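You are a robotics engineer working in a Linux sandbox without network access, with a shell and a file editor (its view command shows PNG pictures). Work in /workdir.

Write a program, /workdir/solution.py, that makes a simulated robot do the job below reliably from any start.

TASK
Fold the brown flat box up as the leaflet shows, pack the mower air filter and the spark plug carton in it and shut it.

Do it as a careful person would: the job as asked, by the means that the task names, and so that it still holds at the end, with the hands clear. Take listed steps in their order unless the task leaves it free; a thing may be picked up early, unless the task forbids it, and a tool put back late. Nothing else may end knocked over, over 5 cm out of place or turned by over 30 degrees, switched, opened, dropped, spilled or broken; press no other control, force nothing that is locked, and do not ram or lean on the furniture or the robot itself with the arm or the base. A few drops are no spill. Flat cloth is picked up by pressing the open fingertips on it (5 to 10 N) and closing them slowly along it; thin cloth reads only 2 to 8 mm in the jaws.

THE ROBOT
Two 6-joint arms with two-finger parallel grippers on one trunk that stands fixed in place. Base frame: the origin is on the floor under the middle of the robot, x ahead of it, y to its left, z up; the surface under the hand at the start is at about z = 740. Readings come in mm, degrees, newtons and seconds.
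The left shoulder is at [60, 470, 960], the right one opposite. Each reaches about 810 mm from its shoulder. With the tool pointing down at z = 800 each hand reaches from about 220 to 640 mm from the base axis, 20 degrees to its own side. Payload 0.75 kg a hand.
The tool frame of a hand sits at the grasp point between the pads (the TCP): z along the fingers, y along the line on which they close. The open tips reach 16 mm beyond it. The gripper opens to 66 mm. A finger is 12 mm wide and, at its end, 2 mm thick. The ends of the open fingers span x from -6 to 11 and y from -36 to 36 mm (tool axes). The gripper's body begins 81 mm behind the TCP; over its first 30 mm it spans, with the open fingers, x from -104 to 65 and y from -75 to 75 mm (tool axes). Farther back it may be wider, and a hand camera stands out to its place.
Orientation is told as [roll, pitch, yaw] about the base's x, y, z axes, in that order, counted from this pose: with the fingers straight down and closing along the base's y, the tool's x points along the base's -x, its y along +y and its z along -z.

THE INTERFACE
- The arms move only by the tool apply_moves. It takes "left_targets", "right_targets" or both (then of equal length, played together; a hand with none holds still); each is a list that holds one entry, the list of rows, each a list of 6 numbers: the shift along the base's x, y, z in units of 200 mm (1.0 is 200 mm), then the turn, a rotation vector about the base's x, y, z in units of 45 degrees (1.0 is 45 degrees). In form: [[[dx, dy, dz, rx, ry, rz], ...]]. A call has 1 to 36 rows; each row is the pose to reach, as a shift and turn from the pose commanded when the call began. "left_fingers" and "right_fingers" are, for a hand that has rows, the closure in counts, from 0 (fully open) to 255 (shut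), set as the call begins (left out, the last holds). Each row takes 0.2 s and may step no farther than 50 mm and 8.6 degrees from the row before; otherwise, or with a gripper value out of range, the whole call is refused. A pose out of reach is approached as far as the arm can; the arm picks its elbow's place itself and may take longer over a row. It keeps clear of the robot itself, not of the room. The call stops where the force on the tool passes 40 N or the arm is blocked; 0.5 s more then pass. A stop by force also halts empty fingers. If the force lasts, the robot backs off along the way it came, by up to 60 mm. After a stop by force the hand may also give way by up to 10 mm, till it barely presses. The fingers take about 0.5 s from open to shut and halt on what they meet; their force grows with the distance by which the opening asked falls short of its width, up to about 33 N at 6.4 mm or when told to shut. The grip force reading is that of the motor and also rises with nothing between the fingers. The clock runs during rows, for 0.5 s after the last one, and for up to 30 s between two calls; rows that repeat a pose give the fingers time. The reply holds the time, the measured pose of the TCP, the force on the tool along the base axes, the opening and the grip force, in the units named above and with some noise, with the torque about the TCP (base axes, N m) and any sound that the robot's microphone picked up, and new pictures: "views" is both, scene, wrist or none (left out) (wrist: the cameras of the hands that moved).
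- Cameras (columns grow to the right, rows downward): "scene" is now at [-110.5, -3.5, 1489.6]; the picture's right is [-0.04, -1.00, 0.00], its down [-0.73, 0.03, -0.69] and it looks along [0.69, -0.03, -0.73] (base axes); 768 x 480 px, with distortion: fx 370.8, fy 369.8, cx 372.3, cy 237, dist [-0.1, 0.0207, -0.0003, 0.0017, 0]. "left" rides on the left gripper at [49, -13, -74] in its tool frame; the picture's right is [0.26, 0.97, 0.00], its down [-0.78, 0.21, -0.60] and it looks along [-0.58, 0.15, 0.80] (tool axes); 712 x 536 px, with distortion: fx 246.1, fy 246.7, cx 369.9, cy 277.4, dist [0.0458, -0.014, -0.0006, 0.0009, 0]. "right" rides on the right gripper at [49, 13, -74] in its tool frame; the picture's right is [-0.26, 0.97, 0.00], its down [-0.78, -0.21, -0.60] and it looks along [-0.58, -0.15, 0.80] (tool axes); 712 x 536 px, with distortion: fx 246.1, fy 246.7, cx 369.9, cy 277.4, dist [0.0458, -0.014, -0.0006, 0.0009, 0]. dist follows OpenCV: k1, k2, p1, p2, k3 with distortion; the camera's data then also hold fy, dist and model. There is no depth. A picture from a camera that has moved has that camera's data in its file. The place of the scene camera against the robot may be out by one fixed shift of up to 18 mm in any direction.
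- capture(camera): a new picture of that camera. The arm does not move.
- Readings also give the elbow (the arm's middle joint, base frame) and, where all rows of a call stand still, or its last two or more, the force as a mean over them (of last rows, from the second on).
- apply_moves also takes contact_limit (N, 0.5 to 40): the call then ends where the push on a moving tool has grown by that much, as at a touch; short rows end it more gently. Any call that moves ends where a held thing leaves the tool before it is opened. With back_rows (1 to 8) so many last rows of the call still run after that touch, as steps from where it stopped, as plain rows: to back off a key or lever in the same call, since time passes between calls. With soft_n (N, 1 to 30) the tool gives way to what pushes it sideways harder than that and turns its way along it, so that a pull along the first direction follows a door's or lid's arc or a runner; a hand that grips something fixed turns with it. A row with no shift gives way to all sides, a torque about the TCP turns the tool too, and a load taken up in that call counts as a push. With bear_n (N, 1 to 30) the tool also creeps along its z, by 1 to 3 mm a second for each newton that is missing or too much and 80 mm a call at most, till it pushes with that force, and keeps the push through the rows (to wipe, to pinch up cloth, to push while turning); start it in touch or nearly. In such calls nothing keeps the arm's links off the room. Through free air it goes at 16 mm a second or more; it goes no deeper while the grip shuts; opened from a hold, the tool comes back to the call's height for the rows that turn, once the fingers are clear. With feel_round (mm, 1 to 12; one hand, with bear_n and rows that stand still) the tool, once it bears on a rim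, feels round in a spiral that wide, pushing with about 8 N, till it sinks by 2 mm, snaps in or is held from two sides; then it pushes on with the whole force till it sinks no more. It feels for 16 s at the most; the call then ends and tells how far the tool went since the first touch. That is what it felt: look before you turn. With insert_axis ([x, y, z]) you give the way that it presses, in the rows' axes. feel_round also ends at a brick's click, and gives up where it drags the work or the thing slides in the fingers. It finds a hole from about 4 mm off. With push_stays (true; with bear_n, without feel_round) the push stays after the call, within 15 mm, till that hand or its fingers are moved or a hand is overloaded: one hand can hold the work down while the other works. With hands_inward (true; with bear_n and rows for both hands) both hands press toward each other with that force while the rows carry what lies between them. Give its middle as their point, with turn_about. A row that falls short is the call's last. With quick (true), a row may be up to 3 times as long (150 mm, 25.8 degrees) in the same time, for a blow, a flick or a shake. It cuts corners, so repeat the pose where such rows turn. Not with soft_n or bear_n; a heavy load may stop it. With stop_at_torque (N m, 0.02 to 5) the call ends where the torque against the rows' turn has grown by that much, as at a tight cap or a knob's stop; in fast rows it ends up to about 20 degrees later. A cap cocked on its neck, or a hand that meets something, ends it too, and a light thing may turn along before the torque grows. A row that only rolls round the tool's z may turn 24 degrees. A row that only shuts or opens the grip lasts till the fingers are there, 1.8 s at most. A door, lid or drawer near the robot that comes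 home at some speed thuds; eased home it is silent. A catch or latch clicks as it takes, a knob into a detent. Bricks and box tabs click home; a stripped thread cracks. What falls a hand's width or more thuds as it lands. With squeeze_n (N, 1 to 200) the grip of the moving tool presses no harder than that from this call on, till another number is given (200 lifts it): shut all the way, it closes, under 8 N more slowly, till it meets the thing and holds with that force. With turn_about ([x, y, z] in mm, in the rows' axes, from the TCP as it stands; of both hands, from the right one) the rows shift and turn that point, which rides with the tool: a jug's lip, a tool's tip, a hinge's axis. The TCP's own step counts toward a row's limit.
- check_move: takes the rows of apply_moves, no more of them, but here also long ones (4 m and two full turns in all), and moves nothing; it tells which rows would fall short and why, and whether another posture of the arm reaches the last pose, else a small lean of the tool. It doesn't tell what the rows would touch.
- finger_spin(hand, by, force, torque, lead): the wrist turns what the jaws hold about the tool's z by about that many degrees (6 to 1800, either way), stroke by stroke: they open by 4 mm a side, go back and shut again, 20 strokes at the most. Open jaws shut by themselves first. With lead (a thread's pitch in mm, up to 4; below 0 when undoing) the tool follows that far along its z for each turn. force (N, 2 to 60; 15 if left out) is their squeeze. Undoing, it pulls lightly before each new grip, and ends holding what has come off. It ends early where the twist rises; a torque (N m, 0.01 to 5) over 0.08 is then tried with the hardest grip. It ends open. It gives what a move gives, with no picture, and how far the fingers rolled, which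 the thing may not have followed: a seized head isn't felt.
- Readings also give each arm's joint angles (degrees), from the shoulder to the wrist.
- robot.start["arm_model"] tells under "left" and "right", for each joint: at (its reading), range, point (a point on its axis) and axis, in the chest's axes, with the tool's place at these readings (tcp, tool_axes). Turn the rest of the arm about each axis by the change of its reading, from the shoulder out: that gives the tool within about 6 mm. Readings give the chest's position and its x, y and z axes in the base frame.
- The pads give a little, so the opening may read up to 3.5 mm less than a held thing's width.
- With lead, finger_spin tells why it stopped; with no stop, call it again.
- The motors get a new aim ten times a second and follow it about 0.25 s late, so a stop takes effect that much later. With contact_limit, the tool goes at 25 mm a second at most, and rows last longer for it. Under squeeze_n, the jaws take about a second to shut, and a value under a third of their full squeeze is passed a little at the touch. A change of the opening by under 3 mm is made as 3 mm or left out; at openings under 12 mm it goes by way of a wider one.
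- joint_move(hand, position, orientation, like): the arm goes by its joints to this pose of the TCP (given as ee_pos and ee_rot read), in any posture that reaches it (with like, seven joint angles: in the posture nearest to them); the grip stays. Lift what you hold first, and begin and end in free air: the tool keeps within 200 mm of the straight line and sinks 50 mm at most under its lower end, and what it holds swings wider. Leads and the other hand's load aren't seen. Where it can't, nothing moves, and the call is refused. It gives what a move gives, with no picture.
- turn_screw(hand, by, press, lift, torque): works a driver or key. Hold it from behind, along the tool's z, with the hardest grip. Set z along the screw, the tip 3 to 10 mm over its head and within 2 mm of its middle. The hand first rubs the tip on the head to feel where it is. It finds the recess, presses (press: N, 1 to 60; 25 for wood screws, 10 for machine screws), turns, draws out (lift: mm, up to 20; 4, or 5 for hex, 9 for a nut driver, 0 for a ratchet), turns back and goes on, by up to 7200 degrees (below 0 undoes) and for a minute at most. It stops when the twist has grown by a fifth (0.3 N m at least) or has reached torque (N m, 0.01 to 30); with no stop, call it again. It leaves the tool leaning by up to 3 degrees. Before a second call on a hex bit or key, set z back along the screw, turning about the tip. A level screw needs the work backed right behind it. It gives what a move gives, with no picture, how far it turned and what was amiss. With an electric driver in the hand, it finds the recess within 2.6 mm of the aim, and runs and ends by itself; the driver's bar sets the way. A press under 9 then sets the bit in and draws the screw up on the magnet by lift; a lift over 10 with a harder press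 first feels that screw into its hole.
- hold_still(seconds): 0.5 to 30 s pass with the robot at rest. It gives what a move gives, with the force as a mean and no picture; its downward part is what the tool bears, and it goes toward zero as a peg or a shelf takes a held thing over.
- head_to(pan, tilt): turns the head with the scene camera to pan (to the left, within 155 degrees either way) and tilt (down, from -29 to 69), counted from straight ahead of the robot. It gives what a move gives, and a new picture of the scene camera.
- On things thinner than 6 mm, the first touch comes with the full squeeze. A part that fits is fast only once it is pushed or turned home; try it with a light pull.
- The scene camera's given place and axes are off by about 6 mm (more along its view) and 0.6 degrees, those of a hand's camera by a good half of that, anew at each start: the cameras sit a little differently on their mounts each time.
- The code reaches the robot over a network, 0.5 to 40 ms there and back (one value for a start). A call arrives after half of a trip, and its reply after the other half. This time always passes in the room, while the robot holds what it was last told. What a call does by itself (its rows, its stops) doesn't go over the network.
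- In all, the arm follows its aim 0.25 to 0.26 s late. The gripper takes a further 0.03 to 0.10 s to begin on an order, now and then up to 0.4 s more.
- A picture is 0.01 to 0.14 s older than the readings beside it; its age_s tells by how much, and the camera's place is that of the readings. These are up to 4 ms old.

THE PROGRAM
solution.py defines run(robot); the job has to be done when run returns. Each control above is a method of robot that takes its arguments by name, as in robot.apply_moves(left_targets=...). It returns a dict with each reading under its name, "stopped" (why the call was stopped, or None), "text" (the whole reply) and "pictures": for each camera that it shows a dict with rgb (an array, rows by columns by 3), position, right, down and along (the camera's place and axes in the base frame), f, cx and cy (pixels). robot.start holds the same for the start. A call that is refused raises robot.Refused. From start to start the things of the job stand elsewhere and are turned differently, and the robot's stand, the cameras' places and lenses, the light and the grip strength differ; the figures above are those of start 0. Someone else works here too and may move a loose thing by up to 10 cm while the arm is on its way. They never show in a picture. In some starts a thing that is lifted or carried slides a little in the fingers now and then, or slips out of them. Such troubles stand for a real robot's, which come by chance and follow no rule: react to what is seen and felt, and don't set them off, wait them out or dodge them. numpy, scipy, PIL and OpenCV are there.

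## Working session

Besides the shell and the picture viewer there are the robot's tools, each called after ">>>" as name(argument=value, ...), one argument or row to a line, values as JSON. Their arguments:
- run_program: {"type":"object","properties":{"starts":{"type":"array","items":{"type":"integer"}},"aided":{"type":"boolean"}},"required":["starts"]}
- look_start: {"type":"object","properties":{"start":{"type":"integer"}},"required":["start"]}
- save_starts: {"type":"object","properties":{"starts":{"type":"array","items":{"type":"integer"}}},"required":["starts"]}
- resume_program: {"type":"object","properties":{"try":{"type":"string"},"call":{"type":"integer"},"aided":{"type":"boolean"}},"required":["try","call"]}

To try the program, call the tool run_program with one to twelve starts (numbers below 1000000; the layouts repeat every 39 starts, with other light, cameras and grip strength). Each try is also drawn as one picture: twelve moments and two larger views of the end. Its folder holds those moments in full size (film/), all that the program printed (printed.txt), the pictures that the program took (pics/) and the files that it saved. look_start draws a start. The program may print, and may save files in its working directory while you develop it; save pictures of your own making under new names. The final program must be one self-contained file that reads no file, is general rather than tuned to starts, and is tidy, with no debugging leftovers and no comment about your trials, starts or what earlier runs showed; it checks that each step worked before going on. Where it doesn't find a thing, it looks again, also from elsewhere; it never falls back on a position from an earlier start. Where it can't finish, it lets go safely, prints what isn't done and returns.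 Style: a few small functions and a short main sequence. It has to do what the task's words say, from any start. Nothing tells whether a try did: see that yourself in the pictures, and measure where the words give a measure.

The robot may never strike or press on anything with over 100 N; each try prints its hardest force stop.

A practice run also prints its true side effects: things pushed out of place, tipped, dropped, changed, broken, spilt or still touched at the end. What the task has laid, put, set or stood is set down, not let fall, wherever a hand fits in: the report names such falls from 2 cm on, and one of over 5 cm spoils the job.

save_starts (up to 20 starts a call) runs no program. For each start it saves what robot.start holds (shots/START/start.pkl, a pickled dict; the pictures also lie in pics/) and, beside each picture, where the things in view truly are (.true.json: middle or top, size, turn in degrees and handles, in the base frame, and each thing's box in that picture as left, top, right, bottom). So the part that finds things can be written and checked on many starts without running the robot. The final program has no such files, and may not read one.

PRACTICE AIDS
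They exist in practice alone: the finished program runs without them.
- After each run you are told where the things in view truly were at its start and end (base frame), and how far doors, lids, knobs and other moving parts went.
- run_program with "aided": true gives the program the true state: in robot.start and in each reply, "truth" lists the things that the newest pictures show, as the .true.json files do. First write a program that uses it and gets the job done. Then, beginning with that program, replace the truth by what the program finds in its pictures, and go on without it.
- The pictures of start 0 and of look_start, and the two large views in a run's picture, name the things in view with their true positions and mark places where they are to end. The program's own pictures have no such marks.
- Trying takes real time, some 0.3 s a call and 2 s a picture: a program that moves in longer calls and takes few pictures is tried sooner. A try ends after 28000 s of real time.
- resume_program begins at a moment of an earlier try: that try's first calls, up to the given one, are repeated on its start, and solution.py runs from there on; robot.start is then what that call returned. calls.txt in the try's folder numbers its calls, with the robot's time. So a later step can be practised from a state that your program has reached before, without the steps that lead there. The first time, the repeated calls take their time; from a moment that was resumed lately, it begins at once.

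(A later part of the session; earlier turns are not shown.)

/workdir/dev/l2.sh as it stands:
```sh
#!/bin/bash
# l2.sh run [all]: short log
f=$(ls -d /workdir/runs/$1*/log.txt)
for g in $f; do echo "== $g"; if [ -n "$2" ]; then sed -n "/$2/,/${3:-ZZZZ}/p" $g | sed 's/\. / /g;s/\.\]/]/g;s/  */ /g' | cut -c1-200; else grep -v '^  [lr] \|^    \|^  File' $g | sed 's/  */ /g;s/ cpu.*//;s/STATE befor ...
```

>>> run_program(
  starts=[6,19],
  aided=true,
)

```text
start 6: the program ran to its end; ended at 810 s after 393 calls; force stops 0; side effects: none; picture: runs/057_start6/film.png
truly, at the start (base frame, mm): brown flat box middle [339.0, 129.0, 741.0], turned 35.0 degrees; mower air filter middle [542.0, -98.0, 750.0], turned -34.0 degrees; brown flat box inside top [338.0, 130.0, 743.0], turned 35.0 degrees; spark plug carton middle [369.0, -225.0, 751.0], turned 145.0 degrees; brown flat box right side middle [433.0, 196.0, 741.0], turned to 0.0 degrees (shut 90.0, open 0.0); brown flat box front wall middle [400.0, 42.0, 741.0], turned to -0.0 degrees (shut 90.0, open 0.0); brown flat box right front ear middle [495.0, 108.0, 741.0], turned to -0.0 degrees (shut 90.0, open 0.0); brown flat box right back ear middle [372.0, 282.0, 741.0], turned to 0.0 degrees (shut 90.0, open 0.0); brown flat box back wall middle [277.0, 216.0, 741.0], turned to -0.0 degrees (shut 90.0, open 0.0); brown flat box wall top middle [416.0, 19.0, 741.0], turned to -0.0 degrees (shut 90.0, open 0.0); brown flat box inner wall middle [432.0, -3.0, 741.0], turned to -0.0 degrees (shut 90.0, open 0.0); brown flat box left side middle [244.0, 62.0, 741.0], turned to 0.0 degrees (shut 90.0, open 0.0); brown flat box left front ear middle [306.0, -26.0, 741.0], turned to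 -0.0 degrees (shut 90.0, open 0.0); leaflet middle [663.0, 208.0, 873.0], turned -92.0 degrees; brown flat box lid middle [219.0, 298.0, 741.0], turned to -0.0 degrees (shut 90.0, open 0.0); brown flat box right lid wing middle [303.0, 362.0, 741.0], turned to 0.0 degrees (shut 90.0, open 0.0)
truly, at the end (base frame, mm): brown flat box middle [313.0, 128.0, 742.0], turned 1.0 degrees; mower air filter middle [562.0, -171.0, 750.0], turned -35.0 degrees; brown flat box inside top [313.0, 129.0, 743.0], turned 1.0 degrees; spark plug carton middle [369.0, -225.0, 751.0], turned 145.0 degrees; brown flat box inner wall middle [317.0, -5.0, 799.0], turned to 3.4 degrees (shut 90.0, open 0.0); brown flat box wall top middle [316.0, 5.0, 773.0], turned to 28.8 degrees (shut 90.0, open 0.0); brown flat box front wall middle [316.0, 26.0, 756.0], turned to 35.9 degrees (shut 90.0, open 0.0); brown flat box right front ear middle [381.0, 51.0, 770.0], turned to 89.2 degrees (shut 90.0, open 0.0); brown flat box left front ear middle [250.0, 48.0, 769.0], turned to 89.8 degrees (shut 90.0, open 0.0); brown flat box right side middle [408.0, 130.0, 766.0], turned to 82.7 degrees (shut 90.0, open 0.0); brown flat box left side middle [219.0, 125.0, 766.0], turned to 83.1 degrees (shut 90.0, open 0.0); brown flat box right back ear middle [379.0, 208.0, 769.0], turned to 90.0 degrees (shut 90.0, open 0.0); brown flat box left back ear middle [244.0, 205.0, 769.0], turned to 89.1 degrees (shut 90.0, open 0.0); brown flat box lid flap middle [306.0, 431.0, 742.0], turned to 0.0 degrees (shut 90.0, open 0.0); brown flat box lid middle [308.0, 335.0, 741.0], turned to 0.0 degrees (shut 90.0, open 0.0); brown flat box right lid wing middle [414.0, 341.0, 742.0], turned to 0.2 degrees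 (shut 90.0, open 0.0)
truly, parts that move: brown flat box right side turns from 90 (shut) to 0 (open) degrees: 0 at the start, 0 to 139.4 on the way, 82.7 at the end; brown flat box front wall turns from 90 (shut) to 0 (open) degrees: -0 at the start, -2.7 to 71.1 on the way, 35.9 at the end; brown flat box right front ear turns from 90 (shut) to 0 (open) degrees: -0 at the start, -10 to 154.3 on the way, 89.2 at the end; brown flat box right back ear turns from 90 (shut) to 0 (open) degrees: 0 at the start, -10 to 154.4 on the way, 90 at the end; brown flat box back wall turns from 90 (shut) to 0 (open) degrees: -0 at the start, -0.9 to 0.7 on the way, 0.7 at the end; brown flat box wall top turns from 90 (shut) to 0 (open) degrees: -0 at the start, -0.1 to 52.4 on the way, 28.8 at the end; brown flat box inner wall turns from 90 (shut) to 0 (open) degrees: -0 at the start, -0 to 14.1 on the way, 3.4 at the end; brown flat box left side turns from 90 (shut) to 0 (open) degrees: 0 at the start, 0 to 141.5 on the way, 83.1 at the end
FAILED Trouble('the right arm cannot follow its path at [316.  76. 861.]')

start 19: the program ran to its end; ended at 900 s after 451 calls; force stops 0; side effects: none; picture: runs/057_start19/film.png
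truly, at the start (base frame, mm): brown flat box middle [455.0, 212.0, 741.0], turned 11.0 degrees; mower air filter middle [493.0, -66.0, 750.0], turned 143.0 degrees; brown flat box inside top [455.0, 214.0, 743.0], turned 11.0 degrees; spark plug carton middle [347.0, -91.0, 751.0], turned -104.0 degrees; brown flat box back wall middle [434.0, 317.0, 741.0], turned to -0.0 degrees (shut 90.0, open 0.0); brown flat box left back ear middle [321.0, 293.0, 741.0], turned to 0.0 degrees (shut 90.0, open 0.0); brown flat box lid middle [414.0, 416.0, 741.0], turned to 0.0 degrees (shut 90.0, open 0.0); brown flat box left front ear middle [363.0, 84.0, 741.0], turned to -0.0 degrees (shut 90.0, open 0.0); brown flat box left lid wing middle [310.0, 398.0, 741.0], turned to 0.0 degrees (shut 90.0, open 0.0); brown flat box right back ear middle [548.0, 339.0, 741.0], turned to 0.0 degrees (shut 90.0, open 0.0); brown flat box left side middle [341.0, 189.0, 741.0], turned to 0.0 degrees (shut 90.0, open 0.0); brown flat box inner wall middle [488.0, 54.0, 741.0], turned to 0.0 degrees (shut 90.0, open 0.0); brown flat box right lid wing middle [517.0, 440.0, 741.0], turned to 0.0 degrees (shut 90.0, open 0.0); brown flat box wall top middle [482.0, 81.0, 741.0], turned to -0.0 degrees (shut 90.0, open 0.0); brown flat box front wall middle [476.0, 108.0, 741.0], turned to -0.0 degrees (shut 90.0, open 0.0); brown flat box right side middle [569.0, 236.0, 741.0], turned to 0.0 degrees (shut 90.0, open 0.0)
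truly, at the end (base frame, mm): brown flat box middle [315.0, 138.0, 742.0], turned -1.0 degrees; mower air filter middle [485.0, -287.0, 750.0], turned 90.0 degrees; brown flat box inside top [315.0, 139.0, 743.0], turned -1.0 degrees; spark plug carton middle [306.0, -286.0, 751.0], turned 90.0 degrees; brown flat box inner wall middle [313.0, 3.0, 798.0], turned to 2.6 degrees (shut 90.0, open 0.0); brown flat box wall top middle [313.0, 15.0, 773.0], turned to 25.9 degrees (shut 90.0, open 0.0); brown flat box front wall middle [314.0, 36.0, 756.0], turned to 35.7 degrees (shut 90.0, open 0.0); brown flat box right front ear middle [381.0, 58.0, 771.0], turned to 88.7 degrees (shut 90.0, open 0.0); brown flat box left front ear middle [248.0, 60.0, 770.0], turned to 89.3 degrees (shut 90.0, open 0.0); brown flat box right side middle [411.0, 136.0, 766.0], turned to 80.2 degrees (shut 90.0, open 0.0); brown flat box left side middle [220.0, 139.0, 766.0], turned to 82.5 degrees (shut 90.0, open 0.0); brown flat box right back ear middle [384.0, 215.0, 770.0], turned to 89.1 degrees (shut 90.0, open 0.0); brown flat box left back ear middle [248.0, 217.0, 769.0], turned to 90.3 degrees (shut 90.0, open 0.0); brown flat box lid flap middle [319.0, 441.0, 742.0], turned to 0.0 degrees (shut 90.0, open 0.0); brown flat box lid middle [317.0, 345.0, 741.0], turned to 0.0 degrees (shut 90.0, open 0.0); brown flat box right lid wing middle [423.0, 347.0, 742.0], turned to 0.2 degrees (shut 90.0, open 0.0)
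truly, parts that move: brown flat box back wall turns from 90 (shut) to 0 (open) degrees: -0 at the start, -0.5 to 0.6 on the way, 0.6 at the end; brown flat box left back ear turns from 90 (shut) to 0 (open) degrees: 0 at the start, -16 to 153.6 on the way, 90.3 at the end; brown flat box lid turns from 90 (shut) to 0 (open) degrees: 0 at the start, -0.1 to 0.2 on the way, 0 at the end; brown flat box left front ear turns from 90 (shut) to 0 (open) degrees: -0 at the start, -16 to 150.7 on the way, 89.3 at the end; brown flat box left lid wing turns from 90 (shut) to 0 (open) degrees: 0 at the start, 0 to 0.1 on the way, 0.1 at the end; brown flat box right back ear turns from 90 (shut) to 0 (open) degrees: 0 at the start, -4.7 to 149.8 on the way, 89.1 at the end; brown flat box left side turns from 90 (shut) to 0 (open) degrees: 0 at the start, 0 to 141.9 on the way, 82.5 at the end; brown flat box inner wall turns from 90 (shut) to 0 (open) degrees: 0 at the start, 0 to 11.9 on the way, 2.6 at the end
FAILED Trouble('the right arm cannot follow its path at [313.  75. 872.]')
```

```bash
cd /workdir; dev/l2.sh 057 | grep -v "ITEM\|carry\|CAL"
```

```text
== /workdir/runs/057_start19/log.txt
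> survey call 0 clock 0.0
> clear_space call 29 clock 62.5
> fold_sides call 77 clock 145.5
> slide_box 345 200.0 call 77 clock 145.5
LOOK [10, 11] ok 235/2 180/19 [374. 201.3 14.5] | TRUE B[379, 201, 742]14
LOOK [12, 13] ok 212/3 181/21 [357.4 198.3 15.2] | TRUE B[362, 198, 742]15
> pinch side+ 0 49.2 141.66666666666669 call 98 clock 178.3
LOOK [14, 15] ok 219/2 147/10 [351.6 196.5 14.8] side+=4 | TRUE B[356, 197, 742]15
> pinch side+ 0 49.2 141.66666666666669 call 111 clock 199.8
LOOK [16, 17] ok 196/2 152/9 [344.6 195. 14.2] side+=9 | TRUE B[350, 196, 742]14
> pinch side+ 0 49.2 141.66666666666669 call 125 clock 223.4
LOOK [18, 19] ok 186/3 148/11 [343.8 193.9 15.2] side+=22 | TRUE B[348, 195, 742]15
> pinch side+ 0 49.2 141.66666666666669 call 144 clock 254.7
STOP stopped in row 2 (left hand): the held thing left the tool; the commanded pose is now the measured one
LOOK [20, 21] ok 184/5 141/2 [342.6 192.2 15.5] side+=69 | TRUE B[348, 193, 742]15
> pinch side+ 0 49.2 141.66666666666669 call 166 clock 298.8
LOOK [22, 23] ok 194/5 145/1 [346.3 196.7 15.6] side+=76 | TRUE B[351, 197, 742]15
> pinch side+ 0 49.2 146.66666666666669 call 185 clock 329.5
LOOK [24, 25] ok 202/5 154/1 [347. 195.1 15.2] side+=82 | TRUE B[352, 195, 742]15
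> slide_box 390.3963443934443 200 call 204 clock 360.2
LOOK [26, 27] ok 287/0 136/17 [389.5 200.4 0.1] | TRUE B[394, 200, 742]0
> pinch side- 0 49.2 141.66666666666669 call 213 clock 374.5
LOOK [28, 29] ok 302/1 185/17 [397.6 200.1 0.8] side-=6 | TRUE B[403, 200, 742]0
> pinch side- 0 49.2 141.66666666666669 call 226 clock 396.6
LOOK [30, 31] ok 304/2 186/16 [403.3 197.4 -0.2] side-=9 | TRUE B[409, 197, 742]0
> pinch side- 0 49.2 141.66666666666669 call 244 clock 436.5
LOOK [32, 33] ok 327/2 199/16 [405.3 198.3 -0. ] side-=30 | TRUE B[410, 198, 742]0
> pinch side- 0 49.2 141.66666666666669 call 262 clock 468.2
LOOK [34, 35] ok 356/0 214/4 [406.6 197.1 -0.1] side-=69 | TRUE B[411, 197, 742]0
> pinch side- 0 49.2 141.66666666666669 call 283 clock 511.2
LOOK [36, 37] ok 356/0 213/3 [410. 195.6 0.1] side-=76 | TRUE B[415, 195, 742]0
> pinch side- 0 49.2 146.66666666666669 call 301 clock 540.8
LOOK [38, 39] ok 347/0 208/4 [404.6 196.9 0. ] side-=83 | TRUE B[409, 197, 742]0
> fold_ears call 323 clock 574.3
> slide_box 365.3963443934443 200 call 323 clock 574.3
LOOK [40, 41] ok 333/0 145/6 [367.5 200.2 -0.2] | TRUE B[372, 200, 742]-1
> fold_ear front ear+ call 337 clock 599.5
LOOK [42, 43] ok 371/1 135/10 [369. 200.6 -0.9] front ear+=90 | TRUE B[374, 202, 742]-1
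> fold_ear back ear+ call 352 clock 644.6
LOOK [44, 45] ok 396/0 155/20 [369. 201.6 -0.6] back ear+=90 | TRUE B[374, 202, 742]-1
> fold_ear front ear- call 369 clock 697.1
LOOK [46, 47] ok 364/1 191/9 [370. 202.2 -1.2] front ear-=90 | TRUE B[375, 203, 742]-1
> fold_ear back ear- call 380 clock 736.5
LOOK [48, 49] ok 373/0 280/7 [370.4 202.8 -1.1] back ear-=90 | TRUE B[375, 203, 742]-1
> roll_front call 392 clock 785.8
> slide_box 310 95 call 392 clock 785.8
LOOK [50, 51] ok 273/0 177/5 [309.2 95.4 -0.6] | TRUE B[313, 96, 742]-1
> raise_front call 406 clock 811.1
LOOK [52, 53] ok 242/0 226/0 [308.7 95.2 -0.4] front=-1 rim=5 | TRUE B[314, 96, 741]-1
> raise_front call 417 clock 834.5
LOOK [54, 55] ok 283/5 201/13 [308.6 95.4 -0.5] front=42 | TRUE B[314, 96, 741]-1 !!rim=26 !!front=30
> push_over call 427 clock 855.9
> seat_inner_wall call 440 clock 883.9
LOOK [56, 57] BAD 142/126 75/84 [309. 72.2 -0. ] front=89 rim=82 inner=81 | TRUE B[315, 138, 742]-1 !!inner=3 !!rim=26 !!front=36
LOOK [56, 57] ok 302/31 166/39 [309.8 137.4 -0.4] inner=74 | TRUE B[315, 138, 742]-1 !!inner=3 !!rim=26 !!front=36
Traceback (most recent call last):
<run_path>.Trouble: the right arm cannot follow its path at [313. 75. 872.]

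> end call 450 clock 898.0
PEEK [58] 
== /workdir/runs/057_start6/log.txt
> survey call 0 clock 0.0
> clear_space call 29 clock 65.0
> fold_sides call 42 clock 86.0
> slide_box 336.7515777330463 200.0 call 42 clock 86.0
LOOK [4, 5] ok 222/2 167/15 [342.1 185.8 35.1] | TRUE B[344, 183, 742]36
> pinch side+ 0 49.2 141.66666666666669 call 52 clock 102.7
LOOK [6, 7] ok 221/1 158/7 [338.8 182.3 34.7] side+=8 | TRUE B[341, 179, 742]35
> pinch side+ 0 49.2 141.66666666666669 call 65 clock 125.5
LOOK [8, 9] ok 212/2 147/13 [334.8 179.5 34.9] side+=29 | TRUE B[336, 177, 742]35
> pinch side+ 0 49.2 141.66666666666669 call 83 clock 156.5
STOP stopped in row 6 (left hand): the held thing left the tool; the commanded pose is now the measured one
STOP stopped in row 5 (left hand): the held thing left the tool; the commanded pose is now the measured one
LOOK [10, 11] ok 201/1 140/1 [331.3 174.3 35.3] side+=66 | TRUE B[333, 171, 742]36
> pinch side+ 0 49.2 141.66666666666669 call 105 clock 200.3
LOOK [12, 13] ok 216/0 153/0 [338.8 180.3 36.3] side+=81 | TRUE B[341, 177, 742]37
> pinch side+ 0 49.2 146.66666666666669 call 126 clock 242.4
LOOK [14, 15] ok 213/0 143/1 [338.7 180.2 36.4] side+=84 | TRUE B[341, 177, 742]37
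> slide_box 386.09158009305344 200 call 148 clock 276.6
LOOK [16, 17] ok 329/0 152/3 [384.8 195.9 0.7] | TRUE B[386, 193, 742]1
> pinch side- 0 49.2 141.66666666666669 call 158 clock 292.4
LOOK [18, 19] ok 314/12 191/5 [400.5 193.3 1.7] side-=4 | TRUE B[402, 191, 742]2
> pinch side- 0 49.2 141.66666666666669 call 171 clock 314.9
LOOK [20, 21] ok 312/12 183/6 [400. 191.7 1.5] side-=11 | TRUE B[401, 189, 742]2
> pinch side- 0 49.2 141.66666666666669 call 184 clock 338.5
LOOK [22, 23] ok 334/18 227/12 [397.6 191.7 1.4] side-=30 | TRUE B[398, 189, 742]2
> pinch side- 0 49.2 141.66666666666669 call 201 clock 369.3
LOOK [24, 25] ok 365/11 211/2 [398.2 190.8 1.1] side-=69 | TRUE B[399, 188, 742]2
> pinch side- 0 49.2 141.66666666666669 call 219 clock 410.1
LOOK [26, 27] ok 364/12 209/2 [410.6 192.2 1.6] side-=80 | TRUE B[412, 190, 741]2
> pinch side- 0 49.2 146.66666666666669 call 237 clock 440.3
LOOK [28, 29] ok 354/12 183/1 [416.2 190.9 2.6] side-=84 | TRUE B[417, 188, 742]3
> fold_ears call 259 clock 474.8
> slide_box 361.09158009305344 200 call 259 clock 474.8
LOOK [30, 31] ok 355/2 149/7 [360.6 201.1 -0.4] | TRUE B[362, 198, 742]0
> fold_ear front ear+ call 276 clock 503.7
LOOK [32, 33] ok 344/26 120/4 [363. 202.3 -0.9] front ear+=92 | TRUE B[364, 199, 742]0
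> fold_ear back ear+ call 291 clock 549.4
LOOK [34, 35] ok 364/28 133/3 [363. 201.7 -0.9] back ear+=90 | TRUE B[364, 199, 742]0
> fold_ear front ear- call 309 clock 603.4
LOOK [36, 37] ok 353/26 192/1 [366.7 202.5 -1.8] front ear-=90 | TRUE B[367, 201, 742]-1
> fold_ear back ear- call 320 clock 642.3
LOOK [38, 39] ok 367/21 240/4 [365.8 204.3 -1.8] back ear-=90 | TRUE B[366, 202, 742]-1
> roll_front call 332 clock 692.0
> slide_box 310 95 call 332 clock 692.0
LOOK [40, 41] ok 238/0 170/0 [310.1 94.6 0. ] | TRUE B[312, 91, 742]1
> raise_front call 348 clock 719.6
LOOK [42, 43] ok 204/11 237/24 [314.6 89.8 0.4] front=-2 rim=6 | TRUE B[314, 90, 741]1
> raise_front call 359 clock 743.4
LOOK [44, 45] ok 195/44 238/46 [314.3 92.2 0.4] front=29 | TRUE B[314, 90, 741]1 !!rim=28
> push_over call 369 clock 765.2
> seat_inner_wall call 382 clock 793.8
LOOK [46, 47] BAD 193/43 136/61 [313.1 125. 2. ] front=89 rim=82 inner=90 | TRUE B[313, 128, 742]1 !!inner=3 !!rim=29 !!front=36
LOOK [46, 47] ok 224/32 156/37 [311.6 131.4 0.9] inner=64 | TRUE B[313, 128, 742]1 !!inner=3 !!rim=29 !!front=36
Traceback (most recent call last):
<run_path>.Trouble: the right arm cannot follow its path at [316. 76. 861.]

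> end call 392 clock 808.1
PEEK [48] 
```

```bash
cd /workdir; dev/l2.sh 057 'STATE before roll_front' 'Traceback' | cut -c1-170; grep -n "def \|rig\.\|for " dev/front.py | head -90
```

```text
== /workdir/runs/057_start19/log.txt
STATE before roll_front call 392 clock 785.8 real 782
STATE before slide_box 310 95 call 392 clock 785.8 real 782
 l [88 24 60] [114 24 55] e [ 0 1 -2] P 0 F [ 1 -2 3] w 26.7 t 791 
 l [83 16 32] [110 16 28] e [ 0 1 -0] P 0 F [1 1 2] w 26.7 t 793 
 l [94 15 28] [96 15 28] e [-1 0 -2] P 0 F [-3 2 5] w 2.1 t 794 B[374, 203, 741]-2 side+=79.5
 l [ 35 -92 30] [ 37 -92 29] e [-1 0 -1] P 0 F [-5 5 2] w 1.8 t 797 B[313, 96, 742]-1 side+=80.2
 l [85 14 31] [108 14 28] e [ 0 -1 -1] P 0 F [-3 2 2] w 23.8 t 798 
 l [ 91 27 110] [115 27 107] e [ 0 1 -2] P 0 F [ 0 0 -4] w 23.8 t 800 
 l [ 91 27 171] [115 27 168] e [-0 1 -0] P 0 F [ 0 -1 -5] w 23.8 t 802 
LOOK [50, 51] ok 273/0 177/5 [309.2 95.4 -0.6] | TRUE B[313, 96, 742]-1 cpu 0.3
 l [ 3 35 34] e [ 3 -0 1] P 0 F [-4 2 3] w 0.0 t 806 
 l [ 0 34 9] e [ 0 -1 0] P 0 F [-4 2 4] w 0.0 t 807 
 l [ 3 33 8] e [ 2 -2 4] P 0 F [-3 2 8] w 0.0 t 808 B[314, 95, 741]-1
 l [ 3 32 7] e [ 2 -2 4] P 20 F [ 1 -1 20] w 0.0 t 810 
 l [ 3 32 7] e [ 3 -2 4] P 20 F [-0 0 21] w 0.0 t 811 
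STATE before raise_front call 406 clock 811.1 real 801
 r [ -4 -201 28] [ -3 -154 74] e [-4 -5 -4] P 0 F [-1 -1 3] w 65.9 t 816 
 r [ -0 -195 7] [ -0 -149 54] e [ 0 0 -0] P 0 F [-4 -3 3] w 65.9 t 818 
 r [ 2 -194 4] [ 2 -148 51] e [2 1 3] P 0 F [-1 -2 3] w 65.9 t 819 
 r [ 1 -195 2] [ 1 -149 49] e [1 1 1] P 3 F [-2 -2 2] w 65.9 t 820 
 r [ 5 -185 2] [ 5 -138 48] e [ 5 -5 -0] P 3 F [ -4 -12 9] w 65.9 t 822 
 r [ 4 -83 91] [ 4 -37 138] e [4 1 3] P 0 F [-3 -6 2] w 65.9 t 826 B[314, 96, 741]-1 front=0.5
 r [ 2 -187 79] [ 2 -141 126] e [2 2 4] P 0 F [ 5 5 -3] w 65.9 t 834 
LOOK [52, 53] ok 242/0 226/0 [308.7 95.2 -0.4] front=-1 rim=5 | TRUE B[314, 96, 741]-1 cpu 1.1
STATE before raise_front call 417 clock 834.5 real 827
 r [ 1 -197 31] [ 1 -150 78] e [ 1 -1 -0] P 0 F [-1 -1 3] w 65.9 t 838 
 r [ -0 -197 7] [ -0 -150 54] e [-0 -1 -0] P 0 F [-4 -3 4] w 65.9 t 839 
 r [ 1 -196 2] [ 1 -150 48] e [ 1 -0 0] P 0 F [-3 -4 3] w 65.9 t 840 
 r [ 1 -196 1] [ 1 -149 48] e [ 1 -0 -0] P 3 F [-3 -3 5] w 65.9 t 841 
 r [ 5 -184 1] [ 5 -137 48] e [ 5 -4 -0] P 3 F [ -4 -10 8] w 65.9 t 843 
 r [ 8 -86 91] [ 8 -39 138] e [ 7 -1 3] P 0 F [-3 -8 4] w 65.9 t 848 front=56.1 rim=49.6 inner=11.9
 r [ 3 -188 78] [ 3 -142 125] e [3 2 3] P 0 F [ 4 6 -4] w 65.9 t 856 front=30.0 rim=25.7 inner=2.4
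LOOK [54, 55] ok 283/5 201/13 [308.6 95.4 -0.5] front=42 | TRUE B[314, 96, 741]-1 !!rim=26 !!front=30 cpu 1.0
STATE before push_over call 427 clock 855.9 real 853
 r [ 3 -197 19] [ 3 -150 65] e [ 3 -2 -1] P 0 F [-4 -5 2] w 65.9 t 859 front=31.9
 r [ 2 -118 49] [ 2 -71 95] e [ 2 -1 1] P 0 F [-5 -7 3] w 65.9 t 863 front=48.8 rim=27.3
 r [ 2 -110 49] [ 2 -60 91] e [ 2 -2 3] P 4 F [ -8 -14 12] w 65.9 t 864 B[314, 97, 741]-1 front=56.4
 r [ 2 -107 50] [ 3 -51 85] e [ 2 -4 8] P 8 F [ -8 -19 20] w 65.9 t 866 front=58.9 rim=33.4
 r [ -1 -114 27] [ -1 -52 50] e [ -1 -9 -12] P 11 F [ -4 -10 1] w 65.9 t 867 front=44.0 rim=25.9
 r [ -1 -117 27] [ -0 -52 36] e [ -0 -8 -11] P 12 F [ -5 -10 1] w 65.9 t 869 rim=28.5
 r [ 2 -94 25] [ 3 -53 30] e [ 2 -11 -10] P 12 F [ -6 -12 1] w 41.4 t 870 front=69.1 rim=26.0
 r [ 2 -93 20] [ 3 -55 23] e [ 3 -9 -9] P 12 F [ -5 -12 2] w 37.9 t 872 front=70.4
 l [ 2 34 45] e [ 1 -1 -3] P 0 F [ 3 -3 -6] w 0.0 t 874 B[314, 131, 742]-1 front=41.2
 l [ 3 36 113] e [1 2 3] P 0 F [ 1 -1 -5] w 0.0 t 876 B[314, 133, 742]-1
 l [ 26 307 246] e [1 2 2] P 0 F [ 2 -1 -3] w 0.0 t 881 B[314, 135, 742]-1 front=39.8
 r [ 2 -88 21] [ 2 -56 21] e [ 2 -4 -4] P 9 F [ -6 -10 2] w 31.6 t 883 B[314, 143, 741]-1 rim=26.6
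 r [ 2 -81 21] [ 2 -59 21] e [2 2 2] P 4 F [ 5 11 -1] w 22.0 t 884 B[314, 141, 741]-1 front=37.9 rim=34.7 inner=5.7
STATE before seat_inner_wall call 440 clock 883.9 real 884
 r [ 3 -74 35] [ 3 -68 35] e [ 3 7 10] P 3 F [ 5 13 2] w 6.4 t 885 B[315, 127, 742]-1 front=61.3 rim=26.8 inner=2.6
 r [ 3 -75 35] [ 4 -68 36] e [ 3 6 11] P 5 F [ 5 12 3] w 6.4 t 886 B[315, 127, 741]-1
 r [ 4 -79 31] [ 4 -71 31] e [4 3 6] P 25 F [-2 -4 30] w 8.3 t 888 B[315, 128, 742]-1 front=53.4 rim=29.3
 r [ 4 -76 34] [ 4 -69 34] e [4 5 9] P 0 F [-3 -5 6] w 7.0 t 892 front=58.3 rim=26.9
 r [ 5 -97 33] [ 5 -47 35] e [ 0 0 -0] P 0 F [3 4 0] w 49.7 t 894 B[315, 131, 742]-1 front=40.6
 r [ 4 -100 79] [ 4 -50 80] e [-1 -3 -4] P 0 F [-1 -1 -3] w 49.7 t 896 B[315, 136, 742]-1t1 front=39.3 back=0.6
 r [ -1 -103 160] [ -2 -55 173] e [-2 -1 -3] P 0 F [ 5 10 1] w 49.7 t 898 B[315, 138, 742]-1 front=35.7 rim=25.9
LOOK [56, 57] BAD 142/126 75/84 [309 72.2 -0 ] front=89 rim=82 inner=81 | TRUE B[315, 138, 742]-1 !!inner=3 !!rim=26 !!front=36 cpu 1.0
LOOK [56, 57] ok 302/31 166/39 [309.8 137.4 -0.4] inner=74 | TRUE B[315, 138, 742]-1 !!inner=3 !!rim=26 !!front=36 cpu 1.0
Traceback (most recent call last):
== /workdir/runs/057_start6/log.txt
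STATE before roll_front call 332 clock 692.0 real 720
STATE before slide_box 310 95 call 332 clock 692.0 real 720
 l [84 23 59] [111 23 56] e [ 0 0 -2] P 0 F [ 1 -1 2] w 26.9 t 697 
 l [82 15 32] [108 15 29] e [ 0 -0 0] P 0 F [2 0 3] w 26.9 t 699 
 l [94 14 29] [96 14 29] e [ 0 -1 -2] P 0 F [ 1 -1 4] w 2.1 t 700 B[367, 200, 742]-1
 l [ 41 -93 30] [ 43 -93 30] e [-0 0 -0] P 0 F [-5 6 4] w 1.9 t 704 B[312, 91, 742]1 front=0.1
 l [82 15 32] [106 15 29] e [-1 -0 -0] P 0 F [-4 4 0] w 23.9 t 705 
 l [ 87 26 110] [111 26 107] e [-0 -1 -2] P 0 F [ 1 -1 -5] w 23.9 t 707 
 l [ 87 27 170] [111 27 168] e [-1 0 -1] P 0 F [ 0 0 -3] w 23.9 t 709 
LOOK [40, 41] ok 238/0 170/0 [310.1 94.6 0 ] | TRUE B[312, 91, 742]1 cpu 0.2
 l [ 2 34 35] e [ 2 -1 2] P 0 F [-4 2 3] w 0.0 t 713 
 l [ 0 35 8] e [ 0 0 -1] P 0 F [-1 2 3] w 0.0 t 716 
 l [ 1 34 5] e [ 1 -1 2] P 0 F [-4 5 7] w 0.0 t 717 B[313, 90, 741]1
 l [ 2 33 5] e [ 1 -2 2] P 20 F [ 1 -2 17] w 0.0 t 719 B[314, 89, 741]1
 l [ 2 33 4] e [ 1 -2 1] P 20 F [-2 5 26] w 0.0 t 720 
STATE before raise_front call 348 clock 719.6 real 746
 r [ -5 -205 27] [ -3 -156 72] e [-4 -8 -5] P 0 F [2 0 2] w 65.9 t 724 
 r [ -0 -196 7] [ 0 -150 54] e [-0 -0 -0] P 0 F [-3 -2 3] w 65.9 t 726 
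 r [ 0 -197 2] [ 1 -150 48] e [ 1 -1 0] P 0 F [-4 -3 4] w 65.9 t 728 
 r [ 1 -196 1] [ 1 -150 48] e [ 1 -0 -0] P 3 F [-3 -2 4] w 65.5 t 729 
 r [ 4 -190 1] [ 4 -143 47] e [ 4 -10 -1] P 3 F [ -9 -25 18] w 65.9 t 730 
 r [ 3 -87 87] [ 3 -40 133] e [ 3 -2 -2] P 0 F [-4 -5 1] w 65.9 t 735 B[314, 90, 741]1
 r [ 2 -189 76] [ 1 -143 123] e [1 0 1] P 0 F [ 4 4 -4] w 65.9 t 743 
LOOK [42, 43] ok 204/11 237/24 [314.6 89.8 0.4] front=-2 rim=6 | TRUE B[314, 90, 741]1 cpu 1.2
STATE before raise_front call 359 clock 743.4 real 773
 r [ 0 -196 32] [ 0 -150 78] e [ 0 -0 0] P 0 F [-0 -1 2] w 65.9 t 747 
 r [ -0 -196 7] [ -0 -150 54] e [-0 -1 -0] P 0 F [-3 -3 3] w 65.9 t 748 
 r [ 1 -196 1] [ 1 -149 48] e [ 1 0 -0] P 0 F [-4 -4 4] w 65.9 t 750 
 r [ 1 -196 1] [ 1 -149 48] e [ 1 0 -0] P 3 F [-2 -2 4] w 65.7 t 751 
 r [ 4 -185 1] [ 4 -138 47] e [ 4 -5 -0] P 3 F [ -3 -11 8] w 65.7 t 752 
 r [ 5 -87 89] [ 5 -40 135] e [ 5 -2 0] P 0 F [-3 -6 3] w 65.9 t 757 front=53.0 rim=52.4 inner=14.1
 r [ 2 -191 76] [ 1 -144 122] e [ 1 -1 1] P 0 F [ 3 5 -3] w 65.9 t 765 front=28.0 rim=28.4 inner=3.2
LOOK [44, 45] ok 195/44 238/46 [314.3 92.2 0.4] front=29 | TRUE B[314, 90, 741]1 !!rim=28 cpu 1.1
STATE before push_over call 369 clock 765.2 real 800
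 r [ 1 -196 20] [ 1 -149 66] e [ 1 -0 0] P 0 F [-3 -4 3] w 65.7 t 769 front=32.4 rim=29.1
 r [ 3 -120 47] [ 3 -73 93] e [ 3 -3 -1] P 0 F [-4 -8 3] w 65.9 t 772 front=48.0 rim=34.7
 r [ 3 -111 49] [ 3 -60 92] e [ 3 -3 3] P 4 F [ -8 -15 14] w 65.7 t 774 front=57.8 rim=35.7
 r [ 3 -108 50] [ 3 -52 85] e [ 3 -5 8] P 8 F [-10 -19 23] w 65.9 t 775 front=59.5 rim=45.8
 r [ 1 -117 24] [ 1 -55 46] e [ 1 -12 -14] P 11 F [-4 -9 1] w 65.9 t 777 front=43.1 rim=28.7
 r [ 1 -120 25] [ 2 -54 33] e [ 1 -11 -13] P 12 F [-5 -9 1] w 65.9 t 778 rim=30.2
 r [ 5 -97 23] [ 5 -56 27] e [ 5 -13 -13] P 12 F [ -6 -13 1] w 41.6 t 780 front=70.2 rim=28.7
 r [ 5 -97 17] [ 5 -60 20] e [ 5 -13 -12] P 12 F [ -5 -11 3] w 37.0 t 781 front=71.1
 l [-5 37 44] e [-1 -0 -4] P 0 F [ 3 -2 -5] w 0.0 t 784 B[312, 120, 742]1 front=41.8
 l [ -3 38 115] e [1 1 5] P 0 F [ 1 -1 -4] w 0.0 t 786 B[312, 122, 742]1
 l [ 24 307 243] e [ 0 -1 -1] P 0 F [ 1 -1 -3] w 0.0 t 791 B[312, 124, 742]1 front=40.7
 r [ 5 -92 19] [ 5 -60 18] e [ 5 -8 -7] P 9 F [ -6 -11 2] w 31.7 t 792 B[312, 132, 742]2 rim=29.3
 r [ 6 -86 19] [ 6 -63 19] e [ 5 -2 -0] P 4 F [ 4 11 -0] w 22.1 t 794 B[312, 129, 742]2 front=39.3 rim=36.8 inner=6.4
STATE before seat_inner_wall call 382 clock 793.8 real 834
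 r [ 5 -79 33] [ 5 -72 33] e [5 2 8] P 3 F [ 5 10 2] w 6.5 t 795 B[313, 115, 741]1 front=65.9 rim=29.1 inner=3.4
 r [ 5 -80 33] [ 5 -74 33] e [5 1 9] P 5 F [0 2 3] w 6.3 t 796 B[313, 113, 742]1
 r [ 6 -80 32] [ 6 -73 32] e [6 1 7] P 25 F [-6 -8 27] w 6.5 t 798 front=66.9
 r [ 7 -78 33] [ 7 -72 33] e [6 3 8] P 0 F [-5 -5 5] w 6.1 t 802 B[313, 113, 741]1 front=68.4
 r [ 7 -102 30] [ 7 -52 31] e [ 0 -1 -2] P 0 F [-0 -0 0] w 49.8 t 804 B[314, 122, 742]2 front=39.7
 r [ 5 -104 75] [ 5 -54 74] e [-1 -3 -8] P 0 F [ 1 1 -4] w 49.8 t 806 B[314, 126, 743]2t1 front=38.4 back=0.7
 r [ -2 -106 153] [ -2 -57 165] e [ -2 -3 -11] P 0 F [ 4 9 -0] w 49.8 t 808 B[313, 128, 742]1 front=35.9
LOOK [46, 47] BAD 193/43 136/61 [313.1 125 2 ] front=89 rim=82 inner=90 | TRUE B[313, 128, 742]1 !!inner=3 !!rim=29 !!front=36 cpu 0.9
LOOK [46, 47] ok 224/32 156/37 [311.6 131.4 0.9] inner=64 | TRUE B[313, 128, 742]1 !!inner=3 !!rim=29 !!front=36 cpu 0.9
Traceback (most recent call last):
3:def chain_point(front, upper, inset):
10:def raise_front(rig):
11:    arm, box = rig.arms['right'], rig.belief.box()
12:    rig.C = box
14:    def at(point):
18:    rig.move('right', at([0, -180, 1.5]), speed=4, press=3)
19:    rig.move('right', *[at(chain_point(a, 8 + a / 6, min(5 + a / 4, 15))) for a in range(10, 90, 10)], speed=8, free=False)
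21:    rig.move('right', at([0, -190, 75]), free=False, speed=15)
25:def roll_front(rig):
26:    arm, box = rig.arms['right'], rig.belief.box()
28:    def at(point, lean=45, opening=66):
31:    rig.move('right', at([0, -185, 100]), at([0, -175, 62]), at(chain_point(45, 0, 10)))
32:    rig.move('right', *[at(chain_point(a, a / 4, 8)) for a in (60, 70, 80, 88)], speed=8, free=False)
35:    for upper, lean, press in ((40, 40, 4), (60, 32, 8), (80, 22, 11), (100, 10, 12)):
36:        rig.move('right', at(chain_point(88, upper, 4 + upper / 10), lean), speed=8, press=press)
39:    for upper, lean in ((110, 8), (125, 6), (140, 0), (160, 0)):
43:        rig.move('right', at(point, lean, opening), fingers=opening, squeeze_n=200, speed=6, press=min(12, (175 - upper) / 4))
47:            rig.swing('left', raised(rig.arms['left'].goal()), park('left'))
48:    rig.move('right', at([0, -78, 17], 0, 0), fingers=0, speed=6, free=False)
49:    note([l for l in rig.reply['text'].splitlines() if l.split(':')[0] not in rig.reply])
51:    rig.move('right', arm.goal(), fingers=30, free=False)
53:    rig.move('right', raised(arm.goal()))
```

```bash
cd /workdir; for r in 036 038; do echo == $r; sed 's/\. / /g;s/\.\]/]/g;s/  */ /g;s/ z \[[^]]*\]//;s/ tips//' runs/${r}_start4/log.txt | grep -v "^PEEK" | cut -c1-190 | head -32; done
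```

```text
== 036
l [59.7 0.1 34.5] [-5.8 0.6 37.3] err [-0.1 -3.4 6.1] P 0 F [-2 -2 2] w 65.5 0.1 t 505.6
l [58.9 3.8 2.6] [-6.5 3.7 6.1] err [-0.7 -0 -1.4] P 0 F [-2 -1 -5] w 65.5 0.0 t 509.9
l [61.1 5.5 1.7] [-4.4 5.4 4.5] err [1.3 1.6 3.3] P 0 F [-6 -6 2] w 65.5 0.0 t 511.0
l [60.5 5.9 -0.6] [-4.9 5.7 2.2] err [0.7 1.9 1 ] P 24 F [ 8 5 20] w 65.5 0.1 t 512.8
l [55.5 5.8 -0.4] [-4.3 5.6 2 ] err [1.4 1.8 1 ] P 24 F [12 9 13] w 59.8 14.2 t 514.1
l [51.7 6 19.6] [-4.4 5.7 2.5] err [0.8 2 0.6] P 24 F [-0 1 25] w 58.7 13.6 t 516.4
l [13.1 5 3 ] err [ -4.9 1.2 -16.9] P 24 F [1 3 9] w 0.0 0.1 t 519.3
l [14.4 5.6 2.7] err [ -3.8 1.8 -17.3] P 24 F [-11 -6 24] w 0.0 0.1 t 520.3
l [18.6 6.9 2.6] err [ 0.3 3 -17.5] P 7 F [-2 -1 3] w 0.0 0.1 t 537.3
l [31.1 7.2 11 ] [20 7.2 2.6] err [ 1.6 3.3 -17.4] P 7 F [-7 -4 9] w 13.9 0.0 t 538.7
l [42.9 7.8 19.6] [21 7.9 2.9] err [ 2.3 3.9 -17.1] P 7 F [-7 -7 8] w 27.5 0.0 t 540.0
l [53.9 7.9 28.3] [21.2 8.1 3.5] err [ 2.2 4 -16.6] P 7 F [-6 -6 10] w 41.0 0.0 t 541.3
l [64.8 7.8 36.4] [21.2 8.2 3.3] err [ 2 4 -16.8] P 7 F [-8 -5 10] w 54.7 0.0 t 542.6
l [73.3 7.9 42.5] [21.3 8.4 3.1] err [ 1.8 4.1 -17.1] P 7 F [-8 -6 11] w 65.2 0.1 t 543.7
l [82.5 7.4 25.7] [21.3 7.6 2.9] err [ 1.9 3.6 -16.9] P 7 F [-7 -4 10] w 65.3 0.1 t 545.6
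l [81 4.5 65.3] [19.3 4.4 42.8] err [ 0.2 0.7 -22.1] P 0 F [ 2 2 -4] w 65.7 0.0 t 547.8
l [ 84 6 118] [ 18.4 6.1 120.3] err [ 0.9 1.4 10.6] P 0 F [-12 -8 -2] w 65.7 0.1 t 550.1
LOOK 4 left 86 (448, 0.5842802167080308) [391.1 176.1 1.3] side+=81 front ear+=88 back ear+=89 side-=81 front ear-=90 back ear-=89 | TRUE [391.0, 180.0, 742.0] 2 t0 rim=3.4 inner=-1.1 side+=
 cheat 89 [391.2 176.2 1.4]
l [-105.9 86.3 61.6] [-105.6 111.6 57 ] err [-0.5 0 1.6] P 0 F [1 1 2] w 25.7 0.0 t 555.5
l [-105.5 81.8 30 ] [-105.2 107.1 25.8] err [ 0 0.2 -0.2] P 0 F [2 2 2] w 25.7 0.1 t 557.2
l [-105.4 92.7 26 ] [-105.4 94.9 25.6] err [-0 -0.5 -2.3] P 0 F [2 4 5] w 2.3 29.7 t 558.1
grip True
l [-49.6 9.4 27.7] [-49.6 11.3 27.4] err [ 0.2 -0.7 -0.6] P 0 F [ 7 7 -4] w 2.0 29.8 t 563.7
l [-50.4 -1.6 29.6] [-49.5 21.9 25.7] err [-0.1 -0.9 -0.5] P 0 F [ 5 6 -4] w 23.9 0.0 t 565.2
l [-52.4 -2 109.7] [-51.5 21.6 105.8] err [-2.1 -1.3 -0.7] P 0 F [-0 -1 -4] w 23.9 0.0 t 567.4
LOOK 5 left 24 (317, 0.7776357178996878) [310.3 119.6 0.2] rim=4 inner=-1 side+=81 front ear+=88 back ear+=89 side-=81 front ear-=90 back ear-=89 | TRUE [309.0, 122.0, 742.0] 1 t0 rim=3.4 in
 cheat 24 [309.3 120.1 0.6]
STATE e calls 35 clock 567.4
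l [ 0.5 26.7 36.9] err [ 0.5 -0.1 1.7] P 0 F [ 1 -1 3] w 0.0 23.7 t 571.1
l [-0.7 27.6 9.8] err [-0.7 0.7 -1.3] P 0 F [-2 3 1] w 0.0 23.4 t 573.6
l [ 0.9 25.1 8.8] err [ 0.9 -1.7 3.5] P 0 F [-3 3 8] w 0.0 23.6 t 574.9
== 038
l [-90.7 -84.7 34.5] err [-1.4 0.1 0.3] P 0 F [-2 -4 4] w 0.0 24.0 t 571.5
l [-88.7 -84.9 10.3] err [ 0.5 -0.1 0.1] P 0 F [-2 -4 5] w 0.0 23.5 t 573.0
l [-86.5 -82.3 8.6] err [2.7 2.5 4.2] P 0 F [-3 -4 8] w 0.0 23.0 t 574.6
l [-86.9 -81.4 8.3] err [2.2 3.3 3.9] P 20 F [ 1 3 19] w 0.0 23.5 t 576.3
l [-86.7 -80.8 8.3] err [2.5 3.9 3.9] P 20 F [ 1 -1 21] w 0.0 23.4 t 577.2
r [ -0.4 -200.3 29.5] [ 0.9 -153 75.6] err [-3.8 -3.8 -2.2] P 0 F [-0 -1 2] w 66.1 0.1 t 581.7
r [ 4.1 -197.3 6.5] [ 4.3 -150.5 53.1] err [ 0.4 -1.2 -1 ] P 0 F [-4 -3 4] w 66.1 0.0 t 584.1
r [ 5.2 -196 2.2] [ 5.3 -149.2 48.9] err [1.5 0.1 0.8] P 0 F [-3 -3 4] w 66.1 0.1 t 585.5
r [ 5.1 -196 1 ] [ 5.2 -149.2 47.7] err [ 1.3 0.1 -0.5] P 3 F [-3 -3 5] w 66.1 0.0 t 586.4
r [ 8 -184.8 0.9] [ 8.8 -138 47.6] err [ 4.5 -4.7 -0.6] P 3 F [ -3 -11 8] w 66.1 0.1 t 588.1
r [ 8.9 -86.5 89.1] [ 9 -39.8 135.8] err [ 4.9 -1.4 0.5] P 0 F [-4 -8 2] w 66.1 0.0 t 592.6
r [ 9.3 -187.8 77.2] [ 9 -141.5 124.3] err [5.1 1.9 2.3] P 0 F [ 5 6 -4] w 66.1 0.1 t 595.4
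r [ 5.8 -196.5 19.8] [ 5.6 -149.9 66.4] err [ 1.9 -1.4 0.1] P 0 F [-3 -5 3] w 65.9 0.0 t 597.7
r [ 5.9 -116.9 48.8] [ 6.2 -70.2 95.3] err [ 2.1 -0.1 0.7] P 0 F [-4 -7 3] w 65.9 0.0 t 601.0
r [ 6.3 -109.9 45.4] [ 6.7 -59.4 87.6] err [ 2.6 -2.1 -0.9] P 4 F [-2 -7 4] w 65.9 0.0 t 602.4
r [ 6.1 -103.3 41.4] [ 6.7 -47.5 77 ] err [ 2.5 -0.1 0.3] P 8 F [-2 -6 6] w 66.1 0.0 t 603.9
r [ 5.2 -103.6 36.4] [ 6 -42.6 61.9] err [ 1.6 0.1 -0.7] P 11 F [-1 -4 7] w 66.1 0.1 t 605.4
r [ 5.4 -107.4 34.4] [ 5.9 -42.4 46.5] err [ 1.7 0.6 -1.8] P 12 F [-3 -6 7] w 66.1 0.1 t 607.2
STATE f calls 26 clock 607.2
r [ 6.1 -86.4 36.7] [ 6.3 -45.6 42.6] err [ 2.3 -3.1 2.4] P 12 F [ -7 -17 13] w 41.2 1.0 t 608.7
r [ 6.3 -85.6 36.8] [ 6.5 -45.1 41.5] err [ 2.5 -0.6 8.8] P 12 F [ -8 -18 18] w 40.7 10.9 t 610.0
l [ 0.9 32.2 48.8] err [ 0.8 -0 -2 ] P 0 F [ 4 -2 -5] w 0.0 23.4 t 612.2
l [ 35.3 282.3 243.4] err [ 1.7 2.6 -0.6] P 0 F [-5 1 -3] w 0.0 23.4 t 617.7
r [ 7 -80.5 28.6] [ 7.1 -48.6 29.1] err [3.1 3.1 3.3] P 9 F [-1 -3 7] w 31.9 0.4 t 619.5
stopped stopped in row 4 (right hand): the held thing left the tool; the commanded pose is now the measured one
r [ 5.3 -81.2 22.8] [ 5.4 -58.9 23.1] err [1.5 2.4 3.7] P 4 F [-2 -4 3] w 22.3 3.0 t 622.9
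r [ 6.2 -80.5 23.1] [ 6.2 -62.9 23.5] err [2.2 5.9 6.3] P 0 F [ 5 14 -2] w 17.6 27.3 t 624.0
[]
r [ 6.8 -86.2 24.8] [ 6.8 -56.3 25.5] err [2.8 6.3 8.2] P 0 F [-0 1 -2] w 29.9 0.8 t 625.1
r [ 7.9 -90.4 112.3] [ 8 -59.8 112.7] err [4 2.7 2.5] P 0 F [-1 -2 -4] w 30.6 2.6 t 627.3
LOOK 13 right 0 [309.3 120.1 0.6] rim=4 inner=-1 side+=80 front ear+=88 back ear+=89 side-=81 front ear-=90 back ear-=89 | TRUE [312.0, 107.0, 807.0] 1 t14 front=86.4 rim=82.7 inner=49.3 bac
 cheat 0 [312 107 1]
```

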